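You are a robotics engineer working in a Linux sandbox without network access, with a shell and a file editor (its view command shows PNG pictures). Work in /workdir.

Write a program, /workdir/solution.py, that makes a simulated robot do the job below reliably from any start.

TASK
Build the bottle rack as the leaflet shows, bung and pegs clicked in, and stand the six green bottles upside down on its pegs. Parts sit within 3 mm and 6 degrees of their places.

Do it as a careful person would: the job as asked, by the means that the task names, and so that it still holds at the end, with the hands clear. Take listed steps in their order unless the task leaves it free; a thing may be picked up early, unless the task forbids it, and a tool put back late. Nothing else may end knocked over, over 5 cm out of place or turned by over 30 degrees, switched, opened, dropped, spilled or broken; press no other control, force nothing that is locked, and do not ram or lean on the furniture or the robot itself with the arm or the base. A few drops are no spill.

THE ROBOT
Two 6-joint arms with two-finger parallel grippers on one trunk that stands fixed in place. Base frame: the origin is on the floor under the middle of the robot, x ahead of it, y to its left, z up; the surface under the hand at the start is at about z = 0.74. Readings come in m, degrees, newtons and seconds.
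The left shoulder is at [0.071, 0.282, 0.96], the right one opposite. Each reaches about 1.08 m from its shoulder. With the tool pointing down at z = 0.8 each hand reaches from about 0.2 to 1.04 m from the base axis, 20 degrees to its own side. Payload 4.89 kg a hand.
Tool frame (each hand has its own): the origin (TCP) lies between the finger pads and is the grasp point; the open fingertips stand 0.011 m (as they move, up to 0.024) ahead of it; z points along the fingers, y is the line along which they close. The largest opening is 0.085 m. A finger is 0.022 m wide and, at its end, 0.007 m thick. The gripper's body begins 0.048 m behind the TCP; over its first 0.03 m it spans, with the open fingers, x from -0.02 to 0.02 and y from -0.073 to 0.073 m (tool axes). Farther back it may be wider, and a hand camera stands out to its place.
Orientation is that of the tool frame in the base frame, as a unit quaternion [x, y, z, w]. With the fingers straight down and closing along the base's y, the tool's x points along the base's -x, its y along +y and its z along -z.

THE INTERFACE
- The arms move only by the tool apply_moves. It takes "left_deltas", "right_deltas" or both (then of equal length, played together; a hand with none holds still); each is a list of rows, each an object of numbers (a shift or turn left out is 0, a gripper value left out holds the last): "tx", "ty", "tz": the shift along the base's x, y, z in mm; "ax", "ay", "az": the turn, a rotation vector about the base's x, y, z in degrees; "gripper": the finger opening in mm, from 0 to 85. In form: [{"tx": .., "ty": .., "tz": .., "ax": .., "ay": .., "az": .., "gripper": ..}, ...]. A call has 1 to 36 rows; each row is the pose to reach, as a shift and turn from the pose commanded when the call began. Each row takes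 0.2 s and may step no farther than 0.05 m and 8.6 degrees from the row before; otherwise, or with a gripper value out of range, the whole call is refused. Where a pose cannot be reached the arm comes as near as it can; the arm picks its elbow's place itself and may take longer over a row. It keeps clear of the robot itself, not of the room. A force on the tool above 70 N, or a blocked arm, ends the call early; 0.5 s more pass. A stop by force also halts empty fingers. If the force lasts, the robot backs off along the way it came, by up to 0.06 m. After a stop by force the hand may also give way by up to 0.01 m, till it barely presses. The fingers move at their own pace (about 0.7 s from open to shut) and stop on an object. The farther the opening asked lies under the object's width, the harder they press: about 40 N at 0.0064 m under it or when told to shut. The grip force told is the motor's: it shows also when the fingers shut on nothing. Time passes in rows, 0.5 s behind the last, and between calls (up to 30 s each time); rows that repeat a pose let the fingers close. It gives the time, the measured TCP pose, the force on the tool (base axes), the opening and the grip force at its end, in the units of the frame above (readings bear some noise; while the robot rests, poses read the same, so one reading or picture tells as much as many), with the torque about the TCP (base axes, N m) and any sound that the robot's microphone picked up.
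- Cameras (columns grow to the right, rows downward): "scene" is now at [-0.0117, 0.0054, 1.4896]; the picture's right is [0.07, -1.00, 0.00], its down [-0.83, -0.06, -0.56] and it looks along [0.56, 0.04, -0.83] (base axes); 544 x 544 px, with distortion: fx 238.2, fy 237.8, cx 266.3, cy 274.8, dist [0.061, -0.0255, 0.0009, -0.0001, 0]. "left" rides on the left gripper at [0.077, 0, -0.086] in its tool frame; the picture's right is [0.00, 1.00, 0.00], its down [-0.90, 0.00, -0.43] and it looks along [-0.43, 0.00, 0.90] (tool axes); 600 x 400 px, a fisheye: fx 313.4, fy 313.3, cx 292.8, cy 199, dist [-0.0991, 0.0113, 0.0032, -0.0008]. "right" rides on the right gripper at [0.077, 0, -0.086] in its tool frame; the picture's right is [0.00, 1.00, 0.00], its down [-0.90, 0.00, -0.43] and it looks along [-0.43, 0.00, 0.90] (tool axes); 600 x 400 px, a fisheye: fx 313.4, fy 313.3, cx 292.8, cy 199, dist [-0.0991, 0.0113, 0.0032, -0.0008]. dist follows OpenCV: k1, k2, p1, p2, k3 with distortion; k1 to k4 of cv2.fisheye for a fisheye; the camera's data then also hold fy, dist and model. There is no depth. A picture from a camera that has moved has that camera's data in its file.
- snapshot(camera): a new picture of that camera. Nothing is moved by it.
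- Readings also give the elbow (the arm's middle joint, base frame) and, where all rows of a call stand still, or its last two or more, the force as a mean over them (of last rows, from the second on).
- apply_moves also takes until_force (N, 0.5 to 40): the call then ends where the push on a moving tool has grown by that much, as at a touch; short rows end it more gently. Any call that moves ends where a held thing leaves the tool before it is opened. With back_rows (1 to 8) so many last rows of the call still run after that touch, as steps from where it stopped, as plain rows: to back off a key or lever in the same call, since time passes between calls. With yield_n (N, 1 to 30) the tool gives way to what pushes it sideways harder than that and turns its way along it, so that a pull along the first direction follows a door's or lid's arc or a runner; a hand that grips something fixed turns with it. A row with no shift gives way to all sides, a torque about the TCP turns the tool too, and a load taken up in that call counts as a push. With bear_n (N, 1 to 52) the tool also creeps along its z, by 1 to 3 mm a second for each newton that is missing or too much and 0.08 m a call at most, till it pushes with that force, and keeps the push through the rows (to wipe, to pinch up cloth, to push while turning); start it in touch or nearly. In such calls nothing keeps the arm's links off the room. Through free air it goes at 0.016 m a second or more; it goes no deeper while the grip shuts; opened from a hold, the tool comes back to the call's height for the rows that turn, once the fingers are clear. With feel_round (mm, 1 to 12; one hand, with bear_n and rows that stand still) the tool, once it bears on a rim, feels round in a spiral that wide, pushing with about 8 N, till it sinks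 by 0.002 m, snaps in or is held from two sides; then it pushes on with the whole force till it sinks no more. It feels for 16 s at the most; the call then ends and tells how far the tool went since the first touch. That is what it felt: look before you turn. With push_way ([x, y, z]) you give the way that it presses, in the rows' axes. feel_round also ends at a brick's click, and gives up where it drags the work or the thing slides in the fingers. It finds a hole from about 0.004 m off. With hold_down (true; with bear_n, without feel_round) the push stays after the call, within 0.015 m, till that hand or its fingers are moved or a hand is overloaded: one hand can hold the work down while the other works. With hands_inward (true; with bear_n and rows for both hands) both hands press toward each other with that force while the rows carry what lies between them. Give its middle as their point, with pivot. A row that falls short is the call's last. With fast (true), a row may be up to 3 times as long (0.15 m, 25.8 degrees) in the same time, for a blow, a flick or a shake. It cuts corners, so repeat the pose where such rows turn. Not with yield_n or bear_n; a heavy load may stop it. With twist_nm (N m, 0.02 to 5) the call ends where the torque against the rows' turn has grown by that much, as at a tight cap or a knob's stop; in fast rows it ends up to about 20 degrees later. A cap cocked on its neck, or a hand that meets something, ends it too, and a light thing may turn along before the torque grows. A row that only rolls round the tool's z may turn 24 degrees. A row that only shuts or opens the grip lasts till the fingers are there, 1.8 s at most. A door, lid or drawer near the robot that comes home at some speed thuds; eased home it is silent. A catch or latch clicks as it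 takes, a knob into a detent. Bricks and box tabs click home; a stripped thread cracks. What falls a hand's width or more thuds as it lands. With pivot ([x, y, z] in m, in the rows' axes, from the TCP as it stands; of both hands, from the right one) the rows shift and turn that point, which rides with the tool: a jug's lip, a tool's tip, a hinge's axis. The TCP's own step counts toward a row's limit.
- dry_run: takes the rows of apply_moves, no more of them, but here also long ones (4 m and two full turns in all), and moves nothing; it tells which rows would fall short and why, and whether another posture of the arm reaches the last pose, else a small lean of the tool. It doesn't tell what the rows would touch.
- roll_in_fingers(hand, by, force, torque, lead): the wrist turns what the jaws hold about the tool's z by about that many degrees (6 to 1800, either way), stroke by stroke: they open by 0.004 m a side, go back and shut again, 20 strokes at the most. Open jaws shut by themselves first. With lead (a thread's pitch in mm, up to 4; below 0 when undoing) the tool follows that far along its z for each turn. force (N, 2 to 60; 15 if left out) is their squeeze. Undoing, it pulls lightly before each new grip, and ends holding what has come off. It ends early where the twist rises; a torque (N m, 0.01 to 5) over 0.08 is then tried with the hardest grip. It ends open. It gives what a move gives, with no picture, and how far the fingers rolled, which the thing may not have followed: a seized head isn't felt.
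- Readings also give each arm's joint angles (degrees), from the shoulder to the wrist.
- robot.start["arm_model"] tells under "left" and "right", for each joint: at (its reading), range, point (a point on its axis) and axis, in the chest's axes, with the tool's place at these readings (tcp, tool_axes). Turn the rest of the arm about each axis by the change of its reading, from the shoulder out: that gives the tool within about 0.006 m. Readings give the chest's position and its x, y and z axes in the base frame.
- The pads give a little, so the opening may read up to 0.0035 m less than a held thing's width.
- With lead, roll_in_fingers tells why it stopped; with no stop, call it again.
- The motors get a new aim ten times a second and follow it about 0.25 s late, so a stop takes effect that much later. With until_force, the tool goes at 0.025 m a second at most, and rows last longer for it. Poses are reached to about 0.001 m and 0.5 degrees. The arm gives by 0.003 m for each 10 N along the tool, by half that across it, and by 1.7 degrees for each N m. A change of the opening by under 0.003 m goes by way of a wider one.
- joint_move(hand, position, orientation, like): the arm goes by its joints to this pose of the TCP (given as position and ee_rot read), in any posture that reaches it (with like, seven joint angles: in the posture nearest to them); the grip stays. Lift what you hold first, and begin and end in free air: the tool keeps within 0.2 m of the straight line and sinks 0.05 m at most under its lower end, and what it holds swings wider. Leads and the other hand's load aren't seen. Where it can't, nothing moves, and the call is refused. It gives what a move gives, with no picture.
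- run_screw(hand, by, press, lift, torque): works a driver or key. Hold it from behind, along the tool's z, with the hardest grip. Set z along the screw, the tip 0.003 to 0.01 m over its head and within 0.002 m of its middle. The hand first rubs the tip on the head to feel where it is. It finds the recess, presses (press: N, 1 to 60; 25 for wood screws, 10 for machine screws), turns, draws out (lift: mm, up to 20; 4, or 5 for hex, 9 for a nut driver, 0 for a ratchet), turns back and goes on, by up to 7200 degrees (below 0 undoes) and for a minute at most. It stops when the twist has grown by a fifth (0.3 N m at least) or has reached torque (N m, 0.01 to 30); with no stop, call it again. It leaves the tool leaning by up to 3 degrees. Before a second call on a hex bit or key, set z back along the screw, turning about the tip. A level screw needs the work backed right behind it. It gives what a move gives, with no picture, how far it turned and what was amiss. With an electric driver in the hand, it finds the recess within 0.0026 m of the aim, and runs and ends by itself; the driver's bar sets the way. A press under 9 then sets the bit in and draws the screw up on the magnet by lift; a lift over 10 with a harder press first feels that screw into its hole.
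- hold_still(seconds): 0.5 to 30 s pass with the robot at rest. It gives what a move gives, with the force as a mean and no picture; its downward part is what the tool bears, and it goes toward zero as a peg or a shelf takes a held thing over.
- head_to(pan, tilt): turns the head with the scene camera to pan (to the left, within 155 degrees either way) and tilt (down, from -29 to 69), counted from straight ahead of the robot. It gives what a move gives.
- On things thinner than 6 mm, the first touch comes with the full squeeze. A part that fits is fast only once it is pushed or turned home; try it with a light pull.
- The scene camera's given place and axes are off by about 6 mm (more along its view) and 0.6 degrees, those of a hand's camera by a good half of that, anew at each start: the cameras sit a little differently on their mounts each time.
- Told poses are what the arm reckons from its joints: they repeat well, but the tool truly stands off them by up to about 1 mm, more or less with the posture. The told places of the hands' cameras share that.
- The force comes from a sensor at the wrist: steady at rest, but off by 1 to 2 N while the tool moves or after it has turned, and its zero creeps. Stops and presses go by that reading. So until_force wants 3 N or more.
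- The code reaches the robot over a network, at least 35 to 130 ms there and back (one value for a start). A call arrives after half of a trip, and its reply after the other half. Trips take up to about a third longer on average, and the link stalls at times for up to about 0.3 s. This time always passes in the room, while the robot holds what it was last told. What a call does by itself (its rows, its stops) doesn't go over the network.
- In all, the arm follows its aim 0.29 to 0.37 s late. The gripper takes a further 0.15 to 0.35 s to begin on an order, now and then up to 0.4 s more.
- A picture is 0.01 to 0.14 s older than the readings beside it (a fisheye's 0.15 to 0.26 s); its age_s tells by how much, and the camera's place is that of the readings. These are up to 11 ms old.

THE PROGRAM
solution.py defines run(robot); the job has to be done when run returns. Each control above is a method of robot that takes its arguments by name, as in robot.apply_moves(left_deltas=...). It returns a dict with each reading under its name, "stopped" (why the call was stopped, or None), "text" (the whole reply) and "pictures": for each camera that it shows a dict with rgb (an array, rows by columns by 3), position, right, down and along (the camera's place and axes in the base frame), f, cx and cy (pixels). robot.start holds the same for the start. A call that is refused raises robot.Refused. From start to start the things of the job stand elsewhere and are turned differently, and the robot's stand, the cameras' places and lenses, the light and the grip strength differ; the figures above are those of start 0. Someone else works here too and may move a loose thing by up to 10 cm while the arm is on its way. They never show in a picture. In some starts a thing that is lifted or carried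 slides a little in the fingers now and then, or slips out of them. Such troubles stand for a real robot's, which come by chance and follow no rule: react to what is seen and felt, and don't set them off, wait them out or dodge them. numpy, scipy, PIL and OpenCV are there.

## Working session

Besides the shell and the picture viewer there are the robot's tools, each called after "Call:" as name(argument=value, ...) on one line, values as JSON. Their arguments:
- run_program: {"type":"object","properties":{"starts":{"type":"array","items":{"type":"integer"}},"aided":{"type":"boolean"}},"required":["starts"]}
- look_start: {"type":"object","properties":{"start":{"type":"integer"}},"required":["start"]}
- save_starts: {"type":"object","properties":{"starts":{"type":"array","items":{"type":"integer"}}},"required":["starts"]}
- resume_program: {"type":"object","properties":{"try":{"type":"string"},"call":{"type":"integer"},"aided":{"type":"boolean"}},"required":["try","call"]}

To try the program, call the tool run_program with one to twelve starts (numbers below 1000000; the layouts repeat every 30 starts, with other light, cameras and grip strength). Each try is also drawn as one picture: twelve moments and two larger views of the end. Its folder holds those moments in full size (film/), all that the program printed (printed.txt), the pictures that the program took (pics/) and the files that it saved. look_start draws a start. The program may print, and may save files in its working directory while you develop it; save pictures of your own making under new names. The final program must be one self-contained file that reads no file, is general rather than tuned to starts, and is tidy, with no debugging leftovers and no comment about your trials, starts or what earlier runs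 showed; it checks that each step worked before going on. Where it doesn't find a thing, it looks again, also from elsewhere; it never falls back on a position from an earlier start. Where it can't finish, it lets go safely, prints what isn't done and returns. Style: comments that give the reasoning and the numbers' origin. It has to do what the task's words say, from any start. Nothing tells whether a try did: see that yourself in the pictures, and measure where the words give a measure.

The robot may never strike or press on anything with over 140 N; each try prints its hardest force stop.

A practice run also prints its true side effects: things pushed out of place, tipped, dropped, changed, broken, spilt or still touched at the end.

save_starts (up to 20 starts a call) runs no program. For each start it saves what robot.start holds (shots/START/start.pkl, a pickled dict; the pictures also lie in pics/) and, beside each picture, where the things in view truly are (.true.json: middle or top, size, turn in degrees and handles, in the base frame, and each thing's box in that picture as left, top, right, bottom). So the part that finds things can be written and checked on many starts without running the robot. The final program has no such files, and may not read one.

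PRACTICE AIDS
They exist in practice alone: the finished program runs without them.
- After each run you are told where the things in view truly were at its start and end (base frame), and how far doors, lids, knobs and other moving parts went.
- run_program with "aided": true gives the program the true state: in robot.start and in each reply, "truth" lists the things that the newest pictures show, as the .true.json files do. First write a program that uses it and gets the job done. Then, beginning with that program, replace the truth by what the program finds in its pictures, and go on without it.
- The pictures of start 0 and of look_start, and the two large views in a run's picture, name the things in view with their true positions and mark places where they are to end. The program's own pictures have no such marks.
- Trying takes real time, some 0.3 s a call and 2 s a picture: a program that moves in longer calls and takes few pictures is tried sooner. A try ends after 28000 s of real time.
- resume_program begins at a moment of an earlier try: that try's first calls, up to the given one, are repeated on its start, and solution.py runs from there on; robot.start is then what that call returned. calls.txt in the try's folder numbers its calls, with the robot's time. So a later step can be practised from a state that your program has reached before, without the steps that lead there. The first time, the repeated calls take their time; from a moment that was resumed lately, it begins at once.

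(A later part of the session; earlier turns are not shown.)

```bash
cd /workdir; cp solution.py /tmp/solution_v8.py; sed -n 1,420p solution.py
```

```text
"""Build the bottle rack as the leaflet shows and stand six bottles upside down on its pegs.

The leaflet's order is: bung, both rails, the pegs of the rail that lies to the left of the way from
the pan's middle to its drain, the other rail's pegs, and then the bottles, row by row in that order.

The right hand builds. The left hand lifts each bottle by its neck and holds it out level, and the
right hand takes it by its base, which turns it over without a hand having to go low among the others.
Things are found by laying their outlines on the hand cameras' pictures, and are looked at again from
just above before every grasp and every placing.

Lengths are in m and angles in degrees unless said otherwise. Sizes of things were measured in the
pictures; those of the hand come from the robot's description.
"""
import contextlib
import copy
import itertools
from collections import namedtuple

import cv2
import numpy as np
from scipy import ndimage
from scipy.spatial.distance import cdist
from scipy.spatial.transform import Rotation

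UP = np.array([0.0, 0.0, 1.0])
TABLE_Z = 0.74
FLOOR = 0.004                         # thickness of the floors of the pan and the trays
REACH = (0.25, -0.72, 1.15, 0.72)     # x0, y0, x1, y1 of what the hands can reach
CAMERA_AT = np.array([0.077, 0.0, -0.086])
CAMERA_ALONG = np.array([-0.43, 0.0, 0.903])

# Places in the pan, whose x runs from its middle to its drain, and on a rail, whose x runs along it.
DRAIN_AT = np.array([0.046, 0.0, 0.009])
BUNG_SEAT = np.array([0.046, 0.0, 0.005])
RAIL_SEATS = ((0.0, 0.052, FLOOR), (0.0, -0.052, FLOOR))
STUDS = (0.0, -0.092, 0.092)
PEG_SEAT_Z = 0.014
BOTTLE_SEAT_Z = 0.013                 # a bottle's mouth rests on the foot of its peg


class Setback(Exception):
    """A step went wrong in a way that looking again and retrying may cure."""


# Geometry


def unit(v):
    return np.asarray(v, float) / np.linalg.norm(v)


def about(axis, degrees):
    return Rotation.from_euler(axis, degrees, degrees=True).as_matrix()


def angle_between(axes, other_axes):
    return np.degrees(Rotation.from_matrix(axes @ other_axes.T).magnitude())


def heading_of(v):
    return float(np.degrees(np.arctan2(v[1], v[0])))


def wrap(degrees, period=360.0):
    return (degrees + period / 2) % period - period / 2


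def apart(a, b):
    """Distance seen from above."""
    return float(np.hypot(a[0] - b[0], a[1] - b[1]))


def square(centre, reach):
    return np.r_[centre[:2] - reach, centre[:2] + reach]


def axes_along(way):
    """Axes whose z points this way and whose y is level."""
    return about("ZY", [heading_of(way), np.degrees(np.arccos(np.clip(way[2], -1, 1)))])


def pose_at(position, yaw, slant=0.0, swing=0.0):
    """A tool pose as six numbers. From fingers straight down, the tool is slanted about its
    closing line toward the heading yaw (the camera trails behind), then swung sideways."""
    return np.r_[position, yaw, slant, swing].astype(float)


def axes_of(pose):
    return about("ZXY", [pose[3], pose[5], -pose[4]]) * [-1.0, 1.0, -1.0]


def pose_of(position, axes):
    yaw, slant = np.arctan2(-axes[0, 1], axes[1, 1]), np.arctan2(-axes[2, 0], -axes[2, 2])
    return pose_at(position, *np.degrees([yaw, slant, np.arcsin(np.clip(axes[2, 1], -1, 1))]))


def shifted(pose, by):
    return pose + np.r_[by, 0, 0, 0]


def clearance(spheres, others, slack=0.0):
    """Least distance between two sets of spheres, given as rows (x, y, z, radius),
    if the others may stand off sideways by the slack."""
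    beside = np.maximum(cdist(spheres[:, :2], others[:, :2]) - slack, 0)
    return float((np.hypot(beside, spheres[:, 2:3] - others[:, 2]) - spheres[:, 3:] - others[:, 3]).min(initial=1))


# The things


def turned_piece(profile, x=0.0):
    """Points on a convex solid of revolution, from (radius, height) pairs in mm."""
    angles = np.linspace(0, 2 * np.pi, 24, endpoint=False)
    return np.array([(x + r * np.cos(a) / 1000, r * np.sin(a) / 1000, z / 1000) for r, z in profile for a in angles])


def plate(length, width, z, corner=0.0):
    """Points round a level rectangle with rounded corners."""
    return np.vstack([turned_piece([(corner * 1000, 0)]) + (x * (length / 2 - corner), y * (width / 2 - corner), z)
                      for x in (1, -1) for y in (1, -1)])


class Kind:
    """A kind of thing: the cue that sets it off in a picture, the match that a true one exceeds, its
    outline as convex pieces above the middle of its foot, spheres (x, y, z, radius) that cover it, and
    the faces that show instead of that outline when its y points up, it is upside down, or its y points down."""

    def __init__(self, name, cue, least_match, pieces, spheres, faces=()):
        self.name, self.cue, self.least_match, self.faces = name, cue, least_match, faces
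        self.pieces, self.points, self.spheres = pieces, np.vstack([*pieces, *faces]), np.reshape(spheres, (-1, 4))
        self.radius, self.height = self.points[:, 1].max(), self.points[:, 2].max()


PAN = Kind("pan", "light", 0.7, [plate(0.2965, 0.200, 0.0175, 0.016)],
           [(0.146 * x, 0.098 * y, 0.014, 0.004) for run in np.linspace(-1, 1, 35)
            for x, y in ((run, 1), (run, -1), (1, run), (-1, run))]
           + [(x, y, z, 0.004) for x, y, z in turned_piece([(8, 5)], DRAIN_AT[0])[::2]])      # the drain's collar
DRAIN = Kind("drain", "dark", 0.4, [turned_piece([(6.8, 0)])], [])
RAIL = Kind("rail", "plain", 0.5,
            [plate(0.2633, 0.0451, 0.0132)] + [turned_piece([(4.2, 15.5), (4.2, 21)], x) for x in STUDS],
            [(x, y, 0.007, 0.007) for x in np.linspace(-0.125, 0.125, 29) for y in (-0.017, 0, 0.017)]
            + [(x, 0, 0.018, 0.005) for x in STUDS],
            [plate(0.2633, 0.0128, 0.0225)[:, [0, 2, 1]] + UP * 0.007, plate(0.2633, 0.0451, 0.0005),
             plate(0.2633, 0.0128, -0.0225)[:, [0, 2, 1]] + UP * 0.007])
BUNG = Kind("bung", "dark", 0.5,
            [turned_piece([(5, 0), (6.5, 2), (6.5, 7)]), turned_piece([(11, 6.5), (10.8, 9.5)]),
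             turned_piece([(6, 10), (6, 23.2)])],
            [(0, 0, 0.0105, 0.011), (0, 0, 0.018, 0.007)])
PEG = Kind("peg", "red", 0.45,
           [turned_piece([(14.6, 0.3), (14.7, 11.6)]), turned_piece([(7.1, 11), (7.1, 66), (3, 79.2)])],
           [(0, 0, 0.010, 0.016)] + [(0, 0, z, 0.008) for z in (0.03, 0.04, 0.05, 0.06, 0.072)])
BOTTLE = Kind("bottle", "green", 0.45,
              [turned_piece([(24.5, 1), (26.6, 3), (26.8, 86), (24.8, 96), (20, 106), (13, 118)]),
               turned_piece([(12.7, 118), (12.4, 149.5)])],
              [(0, 0, z, 0.029) for z in (0.025, 0.045, 0.07, 0.09)] + [(0, 0, z, 0.016) for z in (0.12, 0.138)]
              + [(x, y, 0.012, 0.015) for x in (0.011, -0.011) for y in (0.011, -0.011)])
# An A3 sheet that leans back by 22 degrees on a tent-shaped stand.
LEAFLET = Kind("leaflet", "light", 0.65, [(plate(0.297, 0.42, 0) + (0.1485, 0, 0)) @ about("y", 68)],
               [(0.11 + side * (0.088 - 0.4 * z), y, z, 0.024) for side in (1, -1)
                for y in np.linspace(-0.19, 0.19, 13) for z in np.linspace(0.01, 0.26, 9)])
PADS = Kind("open finger pads", "edge", 0.7,
            [np.vstack([plate(0.022, 0.0375, side * y, 0.004)[:, [0, 2, 1]] for y in (0.0425, 0.0493)])
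             + UP * (0.011 - 0.0375 / 2) for side in (1, -1)], [])
ROUND = (BUNG, PEG, BOTTLE)


class Thing:
    """Where a thing is believed to be: the middle of its foot, and its axes."""

    def __init__(self, kind, foot, axes=np.eye(3)):
        self.kind, self.foot, self.axes = kind, np.array(foot, float), axes
        self.match = self.seen = 0.0
        self.lost = False           # it has left the fingers and has not been seen since
        self.tumbled = False        # it may lie in any way, which takes a close look to tell

    def at(self, local):
        return self.foot + np.asarray(local) @ self.axes.T

    def along(self, height):
        return self.at(UP * height)

    @property
    def middle(self):
        return self.along(self.kind.height / 2)

    @property
    def yaw(self):
        return heading_of(self.axes[:, 0])

    @property
    def tilt(self):
        return float(np.degrees(np.arccos(np.clip(self.axes[2, 2], -1, 1))))

    @property
    def lowest(self):
        return self.at(self.kind.points)[:, 2].min()

    @property
    def convincing(self):
        return self.match > self.kind.least_match

    @property
    def certain(self):
        return self.match > self.kind.least_match + 0.15

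    def pieces(self):
        pieces, faces = self.kind.pieces, self.kind.faces
        if faces and self.tilt > 50:
            pieces = [faces[1]] if self.tilt > 130 else [faces[0 if self.axes[2, 1] > 0 else 2]] + pieces[1:]
        return [self.at(piece) for piece in pieces]

    def spheres(self):
        return np.c_[self.at(self.kind.spheres[:, :3]), self.kind.spheres[:, 3]]

    def carried(self, origin, axes):
        """The thing as seen from outside the frame (origin, axes) in which it is given."""
        return Thing(self.kind, origin + axes @ self.foot, axes @ self.axes)

    def relative_to(self, origin, axes):
        return self.carried(-axes.T @ origin, axes.T)

    def turned(self, turn, pivot):
        return self.carried(pivot - turn @ pivot, turn)

    def put_on(self, point):
        """The thing as it is turned now, with its middle over the point and resting at its height."""
        return Thing(self.kind, self.foot + point - np.r_[self.middle[:2], self.lowest], self.axes)

    def become(self, other):
        self.foot, self.axes, self.lost = other.foot, other.axes, False


def spheres_of(things):
    return np.vstack([np.empty((0, 4))] + [thing.spheres() for thing in things])


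def fingertip(gap):
    """How far the fingertips stand ahead of the TCP: they swing on 57 mm links,
    from 24 mm when shut to 11 mm when fully open."""
    return 0.024 - 0.057 + np.sqrt(0.057 ** 2 - (gap / 2 - 0.005) ** 2)


def hand_pieces(gap):
    """What a hand's camera sees of it, as convex pieces in the tool frame: fingers, links and palm."""
    tip, half = fingertip(gap), gap / 2
    outlines = [(0.0115, [(half, tip), (half + 0.008, tip), (half + 0.014, tip - 0.018),
                          (half + 0.014, tip - 0.04), (half, tip - 0.04)]),
                (0.019, [(half + 0.001, tip - 0.038), (half + 0.034, tip - 0.038), (0.075, -0.07),
                         (0.075, -0.085), (0.006, -0.085)]),
                (0.021, [(0, -0.055), (0.03, -0.055), (0.03, -0.085), (0, -0.085)])]
    return [np.array([(x, side * y, z) for y, z in outline for x in (depth, -depth)])
            for depth, outline in outlines for side in (1, -1)]


def hand_spheres(gap):
    """Spheres that cover a hand, in the tool frame: camera, body, and then the fingers with their links."""
    tip, half = fingertip(gap), gap / 2
    spheres = [(0.082, 0, -0.100, 0.020), (0.055, 0, -0.115, 0.014), (-0.042, 0, -0.104, 0.026),
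               (0, 0, -0.075, 0.028), (0, 0, -0.115, 0.040), (0, 0, -0.160, 0.042), (0, 0, -0.200, 0.042)]
    for side in (1, -1):
        spheres += [(x, side * (half + 0.004), tip - 0.004, 0.004) for x in (0.0075, 0, -0.0075)]
        spheres += [(x, side * (half + 0.005), tip - back, 0.007) for x in (0.005, -0.005) for back in (0.016, 0.029)]
        spheres += [(0, side * (half + 0.017), tip - 0.052, 0.017),
                    (0, side * (half / 2 + 0.037), -0.054, 0.017), (0, side * 0.055, -0.078, 0.018)]
    return np.array(spheres)


# Seeing


def ramp(values, low, high):
    return np.clip((values - low) / (high - low), 0, 1)


def sample(image, pixels):
    """Bilinear lookup at a rows-by-columns array of pixel places; zero outside the picture."""
    return cv2.remap(image, pixels.astype(np.float32), None, cv2.INTER_LINEAR)


class View:
    """One picture of a hand's camera, with its place and the cue maps derived from it."""

    def __init__(self, picture, tcp, tool_axes, gap):
        self.tool = tcp, tool_axes
        self.origin = np.array(picture["position"])
        self.axes = np.array([picture[name] for name in ("right", "down", "along")]).T
        self.told = tool_axes.T @ (self.origin - tcp), tool_axes.T @ self.axes
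        self.focal = np.array([picture["f"], picture["fy"]])
        self.centre = np.array([picture["cx"], picture["cy"]])
        self.distortion = np.r_[np.array(picture["dist"])[::-1], 1.0]
        self.hand = [tcp + piece @ tool_axes.T for piece in hand_pieces(gap)]
        # Ratios of colours do not change with exposure; the 12 keeps the grain out of black.
        self.image = cv2.GaussianBlur(np.float32(picture["rgb"]), (0, 0), 0.7) + 12
        red, green, blue = np.log(self.image).transpose(2, 0, 1)
        # Warm or cool light leaves this measure alone: glass has 0.45, pegs -0.45, all else within 0.1 of zero.
        greenness = green - (red + blue) / 2
        # This one it shifts, so the table's blue is told halfway between the brightest parts and the bluest.
        blueness = blue - red
        divide = (np.median(blueness[green >= np.percentile(green, 90)]) + np.percentile(blueness, 92)) / 2
        # Counting blueness as brightness sets the black bung off from the table as well as from a tray.
        # From close by, the bung and its shadow span up to 80 pixels.
        darkness = cv2.morphologyEx(blue + blueness, cv2.MORPH_BLACKHAT, np.ones((81, 81), np.uint8))
        self.cues = {"red": ramp(-greenness, 0.12, 0.35),
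                     "green": ramp(np.minimum(greenness, green - blue), 0.1, 0.25),
                     "blue": np.float32(blueness > divide),
                     "dark": ramp(darkness, 0.5, 1.0) * ramp(np.maximum(red, green) - blue, 0.5, 0.3)}

    def calibrate(self, pads):
        """Place the camera so that the pads, which seem to stand as given in the tool frame, stand true."""
        (tcp, tool_axes), (origin, axes) = self.tool, self.told
        self.origin = tcp + tool_axes @ pads.axes.T @ (origin - pads.foot)
        self.axes = tool_axes @ pads.axes.T @ axes

    def project(self, points):
        local = (points - self.origin) @ self.axes
        radius = np.hypot(local[..., 0], local[..., 1]) + 1e-9
        angle = np.minimum(np.arctan2(radius, local[..., 2]), 1.5)
        scale = angle * np.polyval(self.distortion, angle ** 2) / radius
        return self.centre + self.focal * local[..., :2] * scale[..., None]

    def faces(self, thing):
        return unit(thing.middle - self.origin) @ self.axes[:, 2] > 0.4

    def rim(self, piece):
        """Points on a convex piece's outline, some four pixels apart, and their outward normals."""
        rays = piece - self.origin
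        ahead = unit(rays.mean(0))
        across = unit(np.cross(self.axes[:, 1], ahead))
        flat = rays @ np.c_[across, np.cross(ahead, across)] / np.maximum(rays @ ahead, 1e-3)[:, None]
        corners = piece[cv2.convexHull(np.float32(flat), returnPoints=False)[:, 0]]
        sides = np.roll(corners, -1, 0) - corners
        normals = np.cross(sides, corners - self.origin)
        sizes = np.linalg.norm(normals, axis=1) + 1e-12
        ends = np.r_[0, np.cumsum(self.focal[0] * sizes / ((corners + sides / 2 - self.origin) ** 2).sum(1))]
        count = int(np.clip(ends[-1] / 4, 16, 400))
        place = np.interp((np.arange(count) + 0.5) * ends[-1] / count, ends, np.arange(len(ends)))
        side = place.astype(int)
        return corners[side] + (place - side)[:, None] * sides[side], (normals / sizes[:, None])[side]

    def cover(self, pieces):
        mask = np.zeros(self.image.shape[:2], np.float32)
        for piece in pieces:
            cv2.fillPoly(mask, [np.int32(self.project(self.rim(piece)[0]) * 16)], 1.0, shift=4)
        return mask

    def silhouette(self, things):
        return self.cover([piece for thing in things if self.faces(thing) for piece in thing.pieces()])

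    def clear(self, things):
        """Where the picture shows something other than the lens's border, the hand and these things."""
        lens = np.zeros(self.image.shape[:2], np.float32)
        cv2.circle(lens, tuple(int(c) for c in self.centre), int(0.98 * self.focal[0]), 1.0, -1)
        free = lens * (1 - self.cover(self.hand)) * (1 - self.silhouette(things))
        return cv2.erode(free, np.ones((5, 5), np.uint8), borderValue=0)

    def clear_for(self, thing, others):
        """Where nothing hides the thing or, being of its kind, blends with it."""
        def in_the_way(other):
            if other.kind not in ROUND:
                return other.foot[2] > thing.foot[2] + 0.008
            nearer = np.linalg.norm(other.middle - self.origin) < np.linalg.norm(thing.middle - self.origin)
            return nearer or other.kind is thing.kind or thing.kind not in ROUND
        return self.clear(filter(in_the_way, others))

    def colour_in(self, thing, clear):
        """How many of the thing's pixels show its colour, and how many are in sight."""
        inside = self.silhouette([thing]) * clear
        return np.array([(inside * self.cues[thing.kind.cue]).sum(), inside.sum()])

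    def lacks(self, thing, others):
        """Whether a bung, peg or bottle is plainly not where it is believed to be."""
        clear = self.clear_for(thing, others)
        coloured, in_sight = self.colour_in(thing, clear)
        return sample(clear, self.project(thing.spheres()[None, :, :3])).mean() > 0.5 and coloured < 0.35 * in_sight

    def edges(self, thing, clear, reach):
        """For each visible point of the thing's outline: its place, its normal, a pixel's size there, how
        much the picture looks like that outline at each pixel step along the normal, whether it is a
        telltale, and its share of the whole outline."""
        rims = [self.rim(piece) for piece in thing.pieces()]
        points, normals = (np.vstack(part) for part in zip(*rims))
        # Any two parallel edges look like a rail; only its studs tell or, if they are hidden, its ends.
        studs, ends = np.arange(len(points)) >= len(rims[0][0]), np.abs(normals @ thing.axes[:, 0]) > 0.3
        telltale = (studs if studs.any() else ends) & (thing.kind is RAIL)
        pixel = np.linalg.norm(points - self.origin, axis=1) / self.focal[0]
        steps = np.arange(-reach - 8, reach + 9)
        pixels = self.project(points[:, None] + steps[:, None] * (normals * pixel[:, None])[:, None])
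        cue, colour = thing.kind.cue, sample(self.image, pixels)
        rise = np.gradient(colour, axis=1) / (colour.mean((1, 2), keepdims=True) + 1)
        # The divisors are the relative change per pixel that counts as half an edge; grain makes 0.01.
        if cue == "dark":
            contrast = np.maximum(rise[..., 2], 0) / 0.14
        elif cue == "light":
            contrast = np.maximum(-rise[..., 0], 0) / 0.07
        else:
            contrast = np.abs(rise).max(2) / 0.05
        response = contrast ** 2 / (1 + contrast ** 2)
        # Thinning puts a strong edge, which saturates over several pixels, at its steepest place.
        steepest = ndimage.maximum_filter1d(contrast, 3, axis=1)
        response *= (contrast / (steepest + 1e-6)) ** 3
        if cue == "plain":
            # A rail's top is featureless, so an edge that lies beyond another belongs to its shadow.
            passed = np.maximum.accumulate(response * (contrast >= steepest), axis=1)
            response[~studs, 2:] *= 1 - passed[~studs, :-2]
        elif cue in ("red", "green"):
            # Glass mirrors its surroundings where the view grazes it, so other edges count too, but less.
            # It also shows lines within; they are told by its colour going on beyond them.
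            tint = sample(self.cues[cue], pixels)
            fading, beyond = ramp(-np.gradient(tint, axis=1), 0.05, 0.4), np.roll(tint, -4, axis=1)
            response = np.maximum(fading, response * (0.6 if cue == "green" else 0.35)) * (1 - beyond)
        free = sample(clear, pixels)
        outer = np.ones(len(points), bool)
        if thing.kind in ROUND:
            outer = sample(self.silhouette([thing]), pixels)[:, steps == 2].ravel() < 0.5
        shown = outer & (free[:, steps == 0].ravel() > 0.5)
        parts = points, normals, pixel, (response * free)[:, 8:-8], telltale, outer / max(outer.sum(), 1)
        return [part[shown] for part in parts]


def fit(guess, views, spread, others=(), blur=4.0, pivot=None, frame=np.eye(3)):
```

```bash
cd /workdir && sed -n 421,830p solution.py
```

```text
    """Move a thing's model until its outline lies on the pictures' edges. The spread says how far
    the guess may be off: mm along and degrees about the frame's axes. Edges attract from about blur
    pixels at first, and from one pixel in the end. The result tells how many whole outlines were in
    sight (seen), and how well edges and colour agree with them (match, 0 to 1)."""
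    pivot = guess.middle if pivot is None else pivot
    scale = np.r_[np.array(spread[:3]) / 1000, np.radians(spread[3:])]
    views = [view for view in views if view.faces(guess)]
    clears = [view.clear_for(guess, others) for view in views]
    change, thing = np.zeros(7), Thing(guess.kind, guess.foot, guess.axes)
    if not views:
        return thing
    for width in np.geomspace(blur, 1.0, 4).tolist() + [1.0]:
        reach = int(2.5 * width + 2)
        steps = np.arange(-reach, reach + 1)
        found = [view.edges(thing, clear, reach) for view, clear in zip(views, clears)]
        points, normals, pixel, response, telltale, share = (np.concatenate(part) for part in zip(*found))
        # The seventh unknown lets the outline swell by half a pixel or so, as glare and blur make it do.
        slope = np.c_[np.c_[normals @ frame, np.cross(points - pivot, normals) @ frame] * scale / pixel[:, None],
                      np.full(len(points), 0.5)]
        offset = slope[:, :6] @ change[:6]
        for _ in range(5):
            pull = response * np.exp(-0.5 * ((steps - (slope @ change - offset)[:, None]) / width) ** 2)
            total = pull.sum(1) + 1e-9
            # Each point is good to half a pixel, but eight neighbours err alike and count as one.
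            weight = total / (total + 0.5) / (8 * 0.5 ** 2 * width)
            change = np.linalg.solve(np.eye(7) + slope.T * weight @ slope,
                                     slope.T @ (weight * (pull @ steps / total + offset)))
        turn = Rotation.from_rotvec(frame @ (change[3:6] * scale[3:])).as_matrix()
        thing = guess.carried(pivot + frame @ (change[:3] * scale[:3]) - turn @ pivot, turn)
    on_edge = ramp(pull.max(1), 0.1, 0.4)
    thing.seen, thing.match = float(share.sum()), float(on_edge[~telltale].sum() / max((~telltale).sum(), 8))
    if telltale.any():
        thing.match *= min(1.0, 0.3 + float(on_edge[telltale].mean()))
    if guess.kind.cue in views[0].cues:
        coloured, in_sight = sum(view.colour_in(thing, clear) for view, clear in zip(views, clears))
        thing.match *= float(coloured / (in_sight + 1))
    return thing


def best_fit(guesses, *arguments, lead=0.03, **options):
    """The best of several fits; the first guess is the likeliest, so the others must match better by the lead."""
    fits = [fit(guess, *arguments, **options) for guess in guesses]
    return max(fits, key=lambda thing: thing.match + lead * (thing is fits[0]))


def refit(thing, view, others):
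    """Measure anew where a thing stands on what it rests on; it is found from about 10 mm off. A rail
    needs a large lead, because the pan's ribs stand 5 mm beyond its ends and match them about as well."""
    turn = 0 if thing.kind in ROUND and not 20 < thing.tilt < 160 else 6 if thing.kind in ROUND else 1
    guesses = [Thing(thing.kind, thing.foot + about("z", thing.yaw) @ (x, y, 0), thing.axes)
               for x, y in [(0, 0)] + [(x, y) for x in (0.004, -0.004) for y in (0.004, -0.004)]]
    blur, lead = {RAIL: (2.5, 0.13), PAN: (2.5, 0.03)}.get(thing.kind, (5, 0.03))
    return best_fit(guesses, [view], (3, 3, 0, 0, 0, turn), others, blur, lead=lead)


def seeming_pads(views):
    """Where one hand's open pads seem to be in the tool frame. The camera sits some 4 mm off its told
    place, while the pads' true place is known, so this is the camera's calibration."""
    views = [copy.copy(view) for view in views]
    for view in views:
        (view.origin, view.axes), view.hand = view.told, hand_pieces(0.085)[2:]
    guesses = [Thing(PADS, np.multiply(signs, (0.004, 0.004, 0.006)))
               for signs in itertools.product((0, -1, 1), repeat=3)]
    return best_fit(guesses, views, (4, 4, 4, 0.2, 0.2, 0.2), blur=6)


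def trued_pads(pads, views, pan, others):
    """That calibration refined, if three pictures show the whole pan. The pads are too near to tell a turn of the
    camera from a shift, but half a degree of it makes the pan seem to stand 2 mm elsewhere from each side."""
    seen = [refit(pan, view, others) for view in views]
    if sum(one.certain and one.seen > 0.7 for one in seen) < 3:
        return pads
    places, slopes = [one.foot for one in seen], []
    for view in views:
        (tcp, axes), ray = view.tool, pan.foot - view.origin
        swings = np.cross(axes.T, pan.foot - tcp)
        slopes.append((swings - np.outer(swings[:, 2] / ray[2], ray)).T)
    offsets, slope = np.ravel(places - np.mean(places, 0)), np.vstack(slopes - np.mean(slopes, 0))
    # Least squares, damped by a place's error, 0.3 mm, over the likely turn, 0.35 degrees.
    turn = np.linalg.solve(slope.T @ slope + 0.05 ** 2 * np.eye(3), slope.T @ offsets)
    trued = copy.copy(pads)
    if np.abs(offsets - slope @ turn).max() < 0.0008:
        trued.axes = Rotation.from_rotvec(turn).as_matrix() @ pads.axes
    return trued


def rest(thing, views, others):
    """Put a thing on the table or on a tray's or the pan's floor, by the colour round it, or on a rail that it
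    stands over. Parallax tells a height to 2 % of the distance; what is higher than that rests on something else."""
    reach = thing.kind.radius + 0.007
    ring = np.array([thing.middle + about("z", yaw) @ (reach, 0, 0) for yaw in range(0, 360, 15)])
    if thing.kind is RAIL:
        ring = thing.at([(x, y, 0) for x in np.linspace(-0.12, 0.12, 12) for y in (reach, -reach)])
    ring[:, 2] = TABLE_Z
    votes, voters = poll(views, "blue", ring[None], [thing] + [other for other in others if other.kind in ROUND])
    floor = TABLE_Z + FLOOR * (votes.sum() < 0.4 * voters.sum())
    for rail in others:
        over = all(abs((thing.middle - rail.foot) @ rail.axes)[:2] < (0.13, 0.022))
        if over and rail.kind is RAIL and rail.tilt < 1 and (thing.kind is BUNG or thing.tilt < 1):
            floor = rail.foot[2] + PEG_SEAT_Z
    if thing.lowest - floor < 0.02 * min(np.linalg.norm(view.origin - thing.middle) for view in views):
        thing.foot = thing.foot + UP * (floor - thing.lowest)
    return thing


def grid(area, step, height):
    """Points over the area (x0, y0, x1, y1) at a height above the table."""
    x, y = np.meshgrid(np.arange(area[0], area[2], step), np.arange(area[1], area[3], step), indexing="ij")
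    return np.float32(np.dstack([x, y, np.full_like(x, TABLE_Z + height)]))


def poll(views, cue, points, hiding):
    """In how many pictures each point shows the cue, and in how many it is in sight."""
    votes, voters = 0, 0
    for view in views:
        clear, pixels = view.clear(hiding), view.project(points.reshape(-1, *points.shape[-2:]))
        votes, voters = votes + sample(view.cues[cue] * clear, pixels), voters + sample(clear, pixels)
    return votes.reshape(points.shape[:-1]), voters.reshape(points.shape[:-1])


def vote(*question):
    """The share of the pictures, counted as two at least, in which each point shows the cue."""
    votes, voters = poll(*question)
    return votes / (np.maximum(voters, 2) + 0.2)


def bare_table(views, things):
    """Points on the table, 0.03 m apart, that are over 0.04 m from its edge and from all that stands on it.
    The floor and the robot have blue patches too, so only the largest blue area counts."""
    points = grid(REACH, 0.01, 0)
    areas = ndimage.label(ndimage.binary_erosion(vote(views, "blue", points, things) > 0.4))[0]
    room = ndimage.distance_transform_edt(areas == 1 + np.bincount(areas.ravel(), minlength=2)[1:].argmax(), 0.01)
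    return points[::3, ::3][room[::3, ::3] > 0.03]


def overlaps(thing, others, share=0.0):
    """Whether more than this share of a thing lies within others that it could be mistaken for."""
    rivals = spheres_of(other for other in others if other.kind is thing.kind or {other.kind, thing.kind} <= set(ROUND))
    depth = 0.008 if thing.kind in ROUND else 0.003
    return np.mean([clearance(sphere[None], rivals) < -depth for sphere in thing.spheres()]) > share


def peaks(score, size, least, count):
    """Up to count cells of a map, best first, that exceed the least score and top a square of this size."""
    cells = np.argwhere((score == ndimage.maximum_filter(score, size)) & (score > least))
    return sorted(map(tuple, cells), key=lambda cell: -score[cell])[:count]


def flat_guesses(kind, views, area, others, roll=0):
    """The likeliest places of a flat thing that lies with this roll. The pictures' edges are laid on a map
    of the table, as unit complex numbers at twice their angle so that contrast does not matter, and the
    thing's outline is slid over that map at each yaw."""
    model = Thing(kind, np.zeros(3), about("x", roll))
    model = model.put_on(np.zeros(3)) if roll else model
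    step, edge_height = 0.0025, model.pieces()[0][:, 2].min()
    points = grid(area, step, edge_height + FLOOR * (kind is RAIL))
    edges, voters = 0, 0
    for view in views:
        pixels = view.project(points)
        clear = sample(view.clear([other for other in others if other.kind in ROUND]), pixels)
        clear = cv2.erode(clear, np.ones((7, 7), np.uint8))
        logs = cv2.GaussianBlur(sample(np.log(view.image), pixels), (0, 0), 0.8)
        doubled = ((np.gradient(logs, axis=0) + 1j * np.gradient(logs, axis=1)) ** 2).mean(2)
        edges, voters = edges + clear * doubled / (np.abs(doubled) + 0.04 ** 2), voters + clear
    edges = edges / np.maximum(voters, 1.5)
    half = int(np.linalg.norm(kind.points[:, :2], axis=1).max() / step) + 3
    score, best_yaw = np.zeros(edges.shape), np.zeros(edges.shape)
    # The leaflet faces its reader; the others look alike after half a turn.
    for yaw in range(-45, 46, 2) if kind is LEAFLET else range(-90, 90, 2):
        drawing = np.zeros((2 * half + 1, 2 * half + 1), np.uint8)
        for number, piece in enumerate(model.pieces()):
            hull = cv2.convexHull(np.int32(((piece @ about("z", yaw).T)[:, 1::-1] / step + half) * 16))
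            cv2.fillConvexPoly(drawing, hull, 0 if number else 255, cv2.LINE_AA, shift=4)
        drawing = cv2.GaussianBlur(np.float32(drawing), (0, 0), 0.7)
        outline = (np.gradient(drawing, axis=0) + 1j * np.gradient(drawing, axis=1)) ** 2
        outline /= np.abs(outline).sum()
        agreement = sum(cv2.filter2D(np.float32(part(edges)), -1, np.float32(part(outline)),
                                     borderType=cv2.BORDER_CONSTANT) for part in (np.real, np.imag))
        best_yaw[agreement > score] = yaw
        score = np.maximum(score, agreement)
    return [model.carried(points[cell] - UP * edge_height, about("z", best_yaw[cell]))
            for cell in peaks(score, int(kind.radius / step / 2) + 1, 0.1, 6 if kind is PAN else 20)]


def fit_aslant(rail, views, others):
    """Fit a rail that may have come to lie on a rim or on another thing."""
    for rises, blur in (((0.004, 0.012, 0.020), 5), ((0,), 2.5)):
        guesses = [Thing(RAIL, rail.foot + UP * rise, rail.axes) for rise in rises]
        rail = best_fit(guesses, views, (6, 6, 6, 10, 4, 3), others, blur=blur, frame=rail.axes)
    return rail


def find_flat(kind, views, area, others, count):
    """Up to count pans, rails or leaflets besides the others."""
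    spread = {PAN: (5, 5, 0, 0, 0, 2), RAIL: (4, 4, 2, 0, 0, 2), LEAFLET: (10, 20, 0, 0, 1, 3)}[kind]
    level = sorted((fit(guess, views, spread, others, blur=2.5 if kind is RAIL else 4)
                    for guess in flat_guesses(kind, views, area, others)), key=lambda thing: -thing.match)
    found = []

    def free(things, share):
        return [thing for thing in things if not overlaps(thing, others + found, share)]

    while len(found) < count:
        best = next((thing for thing in free(level, 0) if thing.seen > 1), Thing(kind, np.zeros(3)))
        if kind is RAIL and best.lowest > TABLE_Z + FLOOR + 0.002:
            # With one edge up on a rib it looks much as if it floated level. The tilt is measured to 4 degrees.
            aslant = fit_aslant(best, views, others)
            best = aslant if aslant.tilt > 6 and aslant.match > best.match - 0.02 else best
        for roll in (0, 180, 90, -90) if kind is RAIL else ():
            if not best.certain:
                # A guess lies at the floor's height, so it cuts into a rail that the true one lies across.
                guesses = free(flat_guesses(kind, views, area, others, roll) if roll else level, 0.6)[:5]
                for thing in free([fit_aslant(guess, views, others) for guess in guesses], 0.15):
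                    # Without its studs in full view, a rail is easily mimicked by the rims of the trays.
                    if thing.seen > 1 and thing.match > best.match + 0.05 and (thing.certain or not roll):
                        best = thing
        if not best.convincing:
            break
        found.append(best)
    return found


def fit_fallen(kind, cloud, views, others):
    """Fit a thing that may lie in any way within a cloud of points. Tried are: upright, along the cloud's
    longest extent, and level along that of its low part, since a few pictures leave a cloud too tall."""
    low = cloud[cloud[:, 2] < cloud[:, 2].min() + kind.radius]
    lies = [(cloud, UP)]
    if kind is BUNG:
        # It is as wide as it is long. It lies on its flange and plug, on its flange and knob, or on its knob.
        lies += [(low, about("ZY", [yaw, tilt])[:, 2]) for yaw in range(0, 360, 45) for tilt in (50, 108)]
        lies += [(cloud, -UP)]
    else:
        for part, weights in ((cloud, 1), (low, (1, 1, 0))):
            longest = np.linalg.svd((part - part.mean(0)) * weights, full_matrices=False)[2][0]
            lies += [(part, longest), (part, -longest)]
    spread = (10, 10, 10, 15, 15, 15)
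    guesses = [Thing(kind, part.mean(0) - way * 0.42 * kind.height, axes_along(way)) for part, way in lies]
    thing = best_fit([fit(guess, views, spread, others, blur=8) for guess in guesses], views, spread, others)
    # A slight tilt is an error of measuring, which is greater for the squat bung.
    thing.axes = axes_along(UP if thing.tilt < (20 if kind is BUNG else 8) else thing.axes[:, 2])
    return thing


def find_round(kind, views, area, others, count):
    """Up to count bungs, pegs or bottles besides the others, standing or fallen. Points in space that
    show the thing's colour in all pictures suggest where to try its model."""
    step = kind.radius / 3
    levels = np.array([grid(area, step, z) for z in np.linspace(FLOOR + step, kind.height + 0.01, 7)])
    found = []
    while len(found) < count:
        known, candidates = others + found, []
        # The leaflet is left out with the known things, as its drawings have the real things' colours.
        votes = vote(views, kind.cue, levels, [other for other in known if other.kind not in (PAN, RAIL)])
        column = ndimage.gaussian_filter(votes.mean(0), 1)
        if kind is BUNG:
            # Shadows are dark too, but not so compact.
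            column -= ndimage.gaussian_filter(column, 4)
        uprights = {cell: fit(Thing(kind, np.r_[levels[0][cell][:2], TABLE_Z + FLOOR / 2]), views, (8, 8, 5, 0, 0, 0),
                              known) for cell in peaks(column, 9, 0.06, 10)}
        for (i, j), thing in sorted(uprights.items(), key=lambda item: -item[1].match):
            labels = ndimage.label(votes > 0.75 * votes[:, i, j].max())[0]
            near = np.linalg.norm(levels[..., :2] - levels[0, i, j, :2], axis=3) < kind.height
            cloud = levels[near & (labels == labels[:, i, j].max())]
            if thing.match < kind.least_match + 0.3 and len(cloud) > 3:
                fallen = fit_fallen(kind, cloud, views, known)
                thing = fallen if fallen.match > thing.match + 0.08 else thing
            if thing.convincing and thing.seen > 1 and not overlaps(thing, known):
                candidates.append(thing)
                if thing.certain:
                    break
        if not candidates:
            break
        found.append(max(candidates, key=lambda thing: thing.match))
    return found


def find(kind, views, area, others, count=1):
    found = (find_round if kind in ROUND else find_flat)(kind, views, area, others, count)
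    return [thing if kind in (PAN, LEAFLET) else rest(thing, views, others) for thing in found]


def drain_of(pan):
    return Thing(DRAIN, pan.at(DRAIN_AT))


# Moving

# What a hand holds: the thing, where it sits in the tool frame, and the opening that it keeps.
Load = namedtuple("Load", "thing held gap")


class Arm:
    """One arm: its kinematics, its camera, and moves given as poses in the base frame."""

    def __init__(self, robot, name):
        self.robot, self.name = robot, name
        self.side = 1 if name == "left" else -1
        model = robot.start["arm_model"][name]
        point, lateral = np.array(model["point"]), np.array(model["axis"][1])
        self.base = point[0] + robot.start["chest position"]
        self.upper, self.fore = (np.linalg.norm(np.cross(point[b] - point[a], lateral)) for a, b in ((1, 3), (3, 4)))
        self.wrist_link = abs((point[6] - point[5]) @ model["axis"][5])
        self.wrist_offset = abs((point[6] - point[0]) @ lateral)
        self.tool_length = (model["tcp"] - point[5]) @ np.array(model["tool_axes"][2])
        self.pads = Thing(PADS, np.zeros(3))
        self.load = None
        self.makeshift = False      # the load is held in a way that only serves to set it down
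        self.clicked = False
        self.blocked = []           # poses that a tray's rim, the robot's own body or the like has barred
        self.way_back = []          # from the latest such stop to where that move began
        self.read(robot.start)
        self.commanded = self.position, self.axes
        self.pose = pose_of(self.position, self.axes)

    def read(self, reply):
        self.position = np.array(reply[self.name + "_position"])
        self.axes = Rotation.from_quat(reply[self.name + "_ee_rot"]).as_matrix()
        self.gap = reply[self.name + "_finger_gap"]
        self.pull = -reply.get(self.name + "_mean force", reply[self.name + "_wrist_force"])[2]
        self.clicked |= "snap" in str(reply.get("heard"))
        if self.load:
            self.load.thing.become(self.load.held.carried(self.position, self.axes))

    def grip(self, thing, width):
        """Shut the fingers on a thing. They centre it, and their pads give by up to 3.5 mm. The bung measures
        12 to 26 mm however it is caught, and is small enough to be set down unseen in a better place."""
        self.fingers(0)
        if not width - 0.004 < self.gap < width + 0.003:
            if not (thing.kind is BUNG and 0.011 < self.gap < 0.027):
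                raise Setback("the %s hand missed a %s" % (self.name, thing.kind.name))
            self.makeshift = True
        self.load = Load(thing, thing.relative_to(self.position, self.axes), self.gap)
        self.load.held.foot[1] = 0

    def measure_load(self, view, others):
        """See how a load that hangs from the hand has slid or swung in the fingers."""
        thing, frame = self.load.thing, about("z", self.pose[3])
        if thing.kind is BUNG:
            return      # black between black fingers, it shows too little of its outline
        slid = [Thing(thing.kind, thing.foot - UP * slide, thing.axes) for slide in (0, 0.006, 0.012)]
        guesses = [one.turned(frame @ about("y", swing) @ frame.T, self.position)
                   for one in slid for swing in (0, -5, 5)]
        spread = {RAIL: (1, 0.3, 2, 0, 0.7, 0.1), PEG: (0.7, 0.3, 3, 0.3, 1, 0),
                  BOTTLE: (1.5, 0.4, 4, 0.7, 2, 0.3)}[thing.kind]
        seen = best_fit(guesses, [view], spread, others, blur=6, pivot=self.position, frame=frame)
        # The fingers vouch for it, so less of a match will do: its like may stand right behind it.
        if seen.match > thing.kind.least_match / 2:
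            self.load = self.load._replace(held=seen.relative_to(self.position, self.axes))
            thing.become(seen)

    def has_lost_load(self, reported=False):
        if not self.load or not (reported or self.gap < self.load.gap / 2):
            return False
        self.load.thing.lost, self.load = True, None
        return True

    def besides_load(self, things):
        return [thing for thing in things if not (self.load and thing is self.load.thing)]

    def look(self):
        view = View(self.robot.snapshot(camera=self.name)["pictures"][self.name], self.position, self.axes, self.gap)
        view.calibrate(self.pads)
        return view

    def calibrate(self, pads, views):
        self.pads = pads
        for view in views:
            view.calibrate(pads)

    def posture(self, pose):
        """Closed-form inverse kinematics, elbow up: how much reach is left, whether the joints
        allow the pose, and spheres round the wrist and the end of the forearm."""
        axes = axes_of(pose)
        wrist = pose[:3] - self.tool_length * axes[:, 2] - self.base
        radius = max(np.hypot(wrist[0], wrist[1]), self.wrist_offset)
        heading = np.arctan2(wrist[1], wrist[0]) + self.side * np.arcsin(self.wrist_offset / radius)
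        ahead = np.array([np.cos(heading), np.sin(heading), 0.0])
        inward = self.side * np.array([ahead[1], -ahead[0], 0.0])
        pitch = np.arctan2(-axes[:, 2] @ ahead, -axes[2, 2])
        link = np.cos(pitch) * ahead - np.sin(pitch) * UP
        roll = np.arctan2(link @ axes[:, 1], -link @ axes[:, 0])
        knee = wrist - self.wrist_link * link
        span = np.hypot(knee @ ahead, knee[2])
        elbow = np.arccos(np.clip((span ** 2 - self.upper ** 2 - self.fore ** 2)
                                  / (2 * self.upper * self.fore), -1, 1))
        forearm = np.arctan2(knee @ ahead, knee[2]) + np.arctan2(
            self.upper * np.sin(elbow), self.fore + self.upper * np.cos(elbow))
        # The joints' ranges less a margin; a tool square to the arm's plane is a singularity.
        allowed = (np.degrees(elbow) < 155 and -55 < np.degrees(forearm - pitch) < 262
                   and abs(axes[:, 2] @ inward) < 0.97 and abs(np.degrees(roll)) < 165 and radius > 0.22)
        end = knee - self.wrist_offset * inward
        back = -np.sin(forearm) * ahead - np.cos(forearm) * UP
        centres = [wrist, knee, knee - 0.02 * link, (knee + end) / 2, end, end + 0.08 * back, end + 0.16 * back]
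        spheres = np.c_[self.base + np.array(centres), np.full(len(centres), 0.048)]
        return self.upper + self.fore - span, allowed, spheres

    def reaches(self, pose):
        spare, allowed, _ = self.posture(pose)
        return allowed and spare >= 0.005

    def spheres(self, pose, gaps, load=None):
        local = np.vstack([hand_spheres(gap) for gap in np.ravel(gaps)] + ([load.held.spheres()] if load else []))
        return np.vstack([np.c_[pose[:3] + local[:, :3] @ axes_of(pose).T, local[:, 3]], self.posture(pose)[2]])

    def choose(self, options, gaps, rise, things):
        """Of (cost, pose) options, the best that can be come down to by the rise without touching the things at
        any of the gaps, or None. A quarter turn away from a relaxed wrist costs 1, and so does each 5 mm of
        room less than 25 mm; for the fingers, whose place is known better, each 1 mm less than 5 mm.
        Being like a pose that was blocked costs more than all of that."""
        obstacles, best = spheres_of(self.besides_load(things)), (np.inf, None)
```

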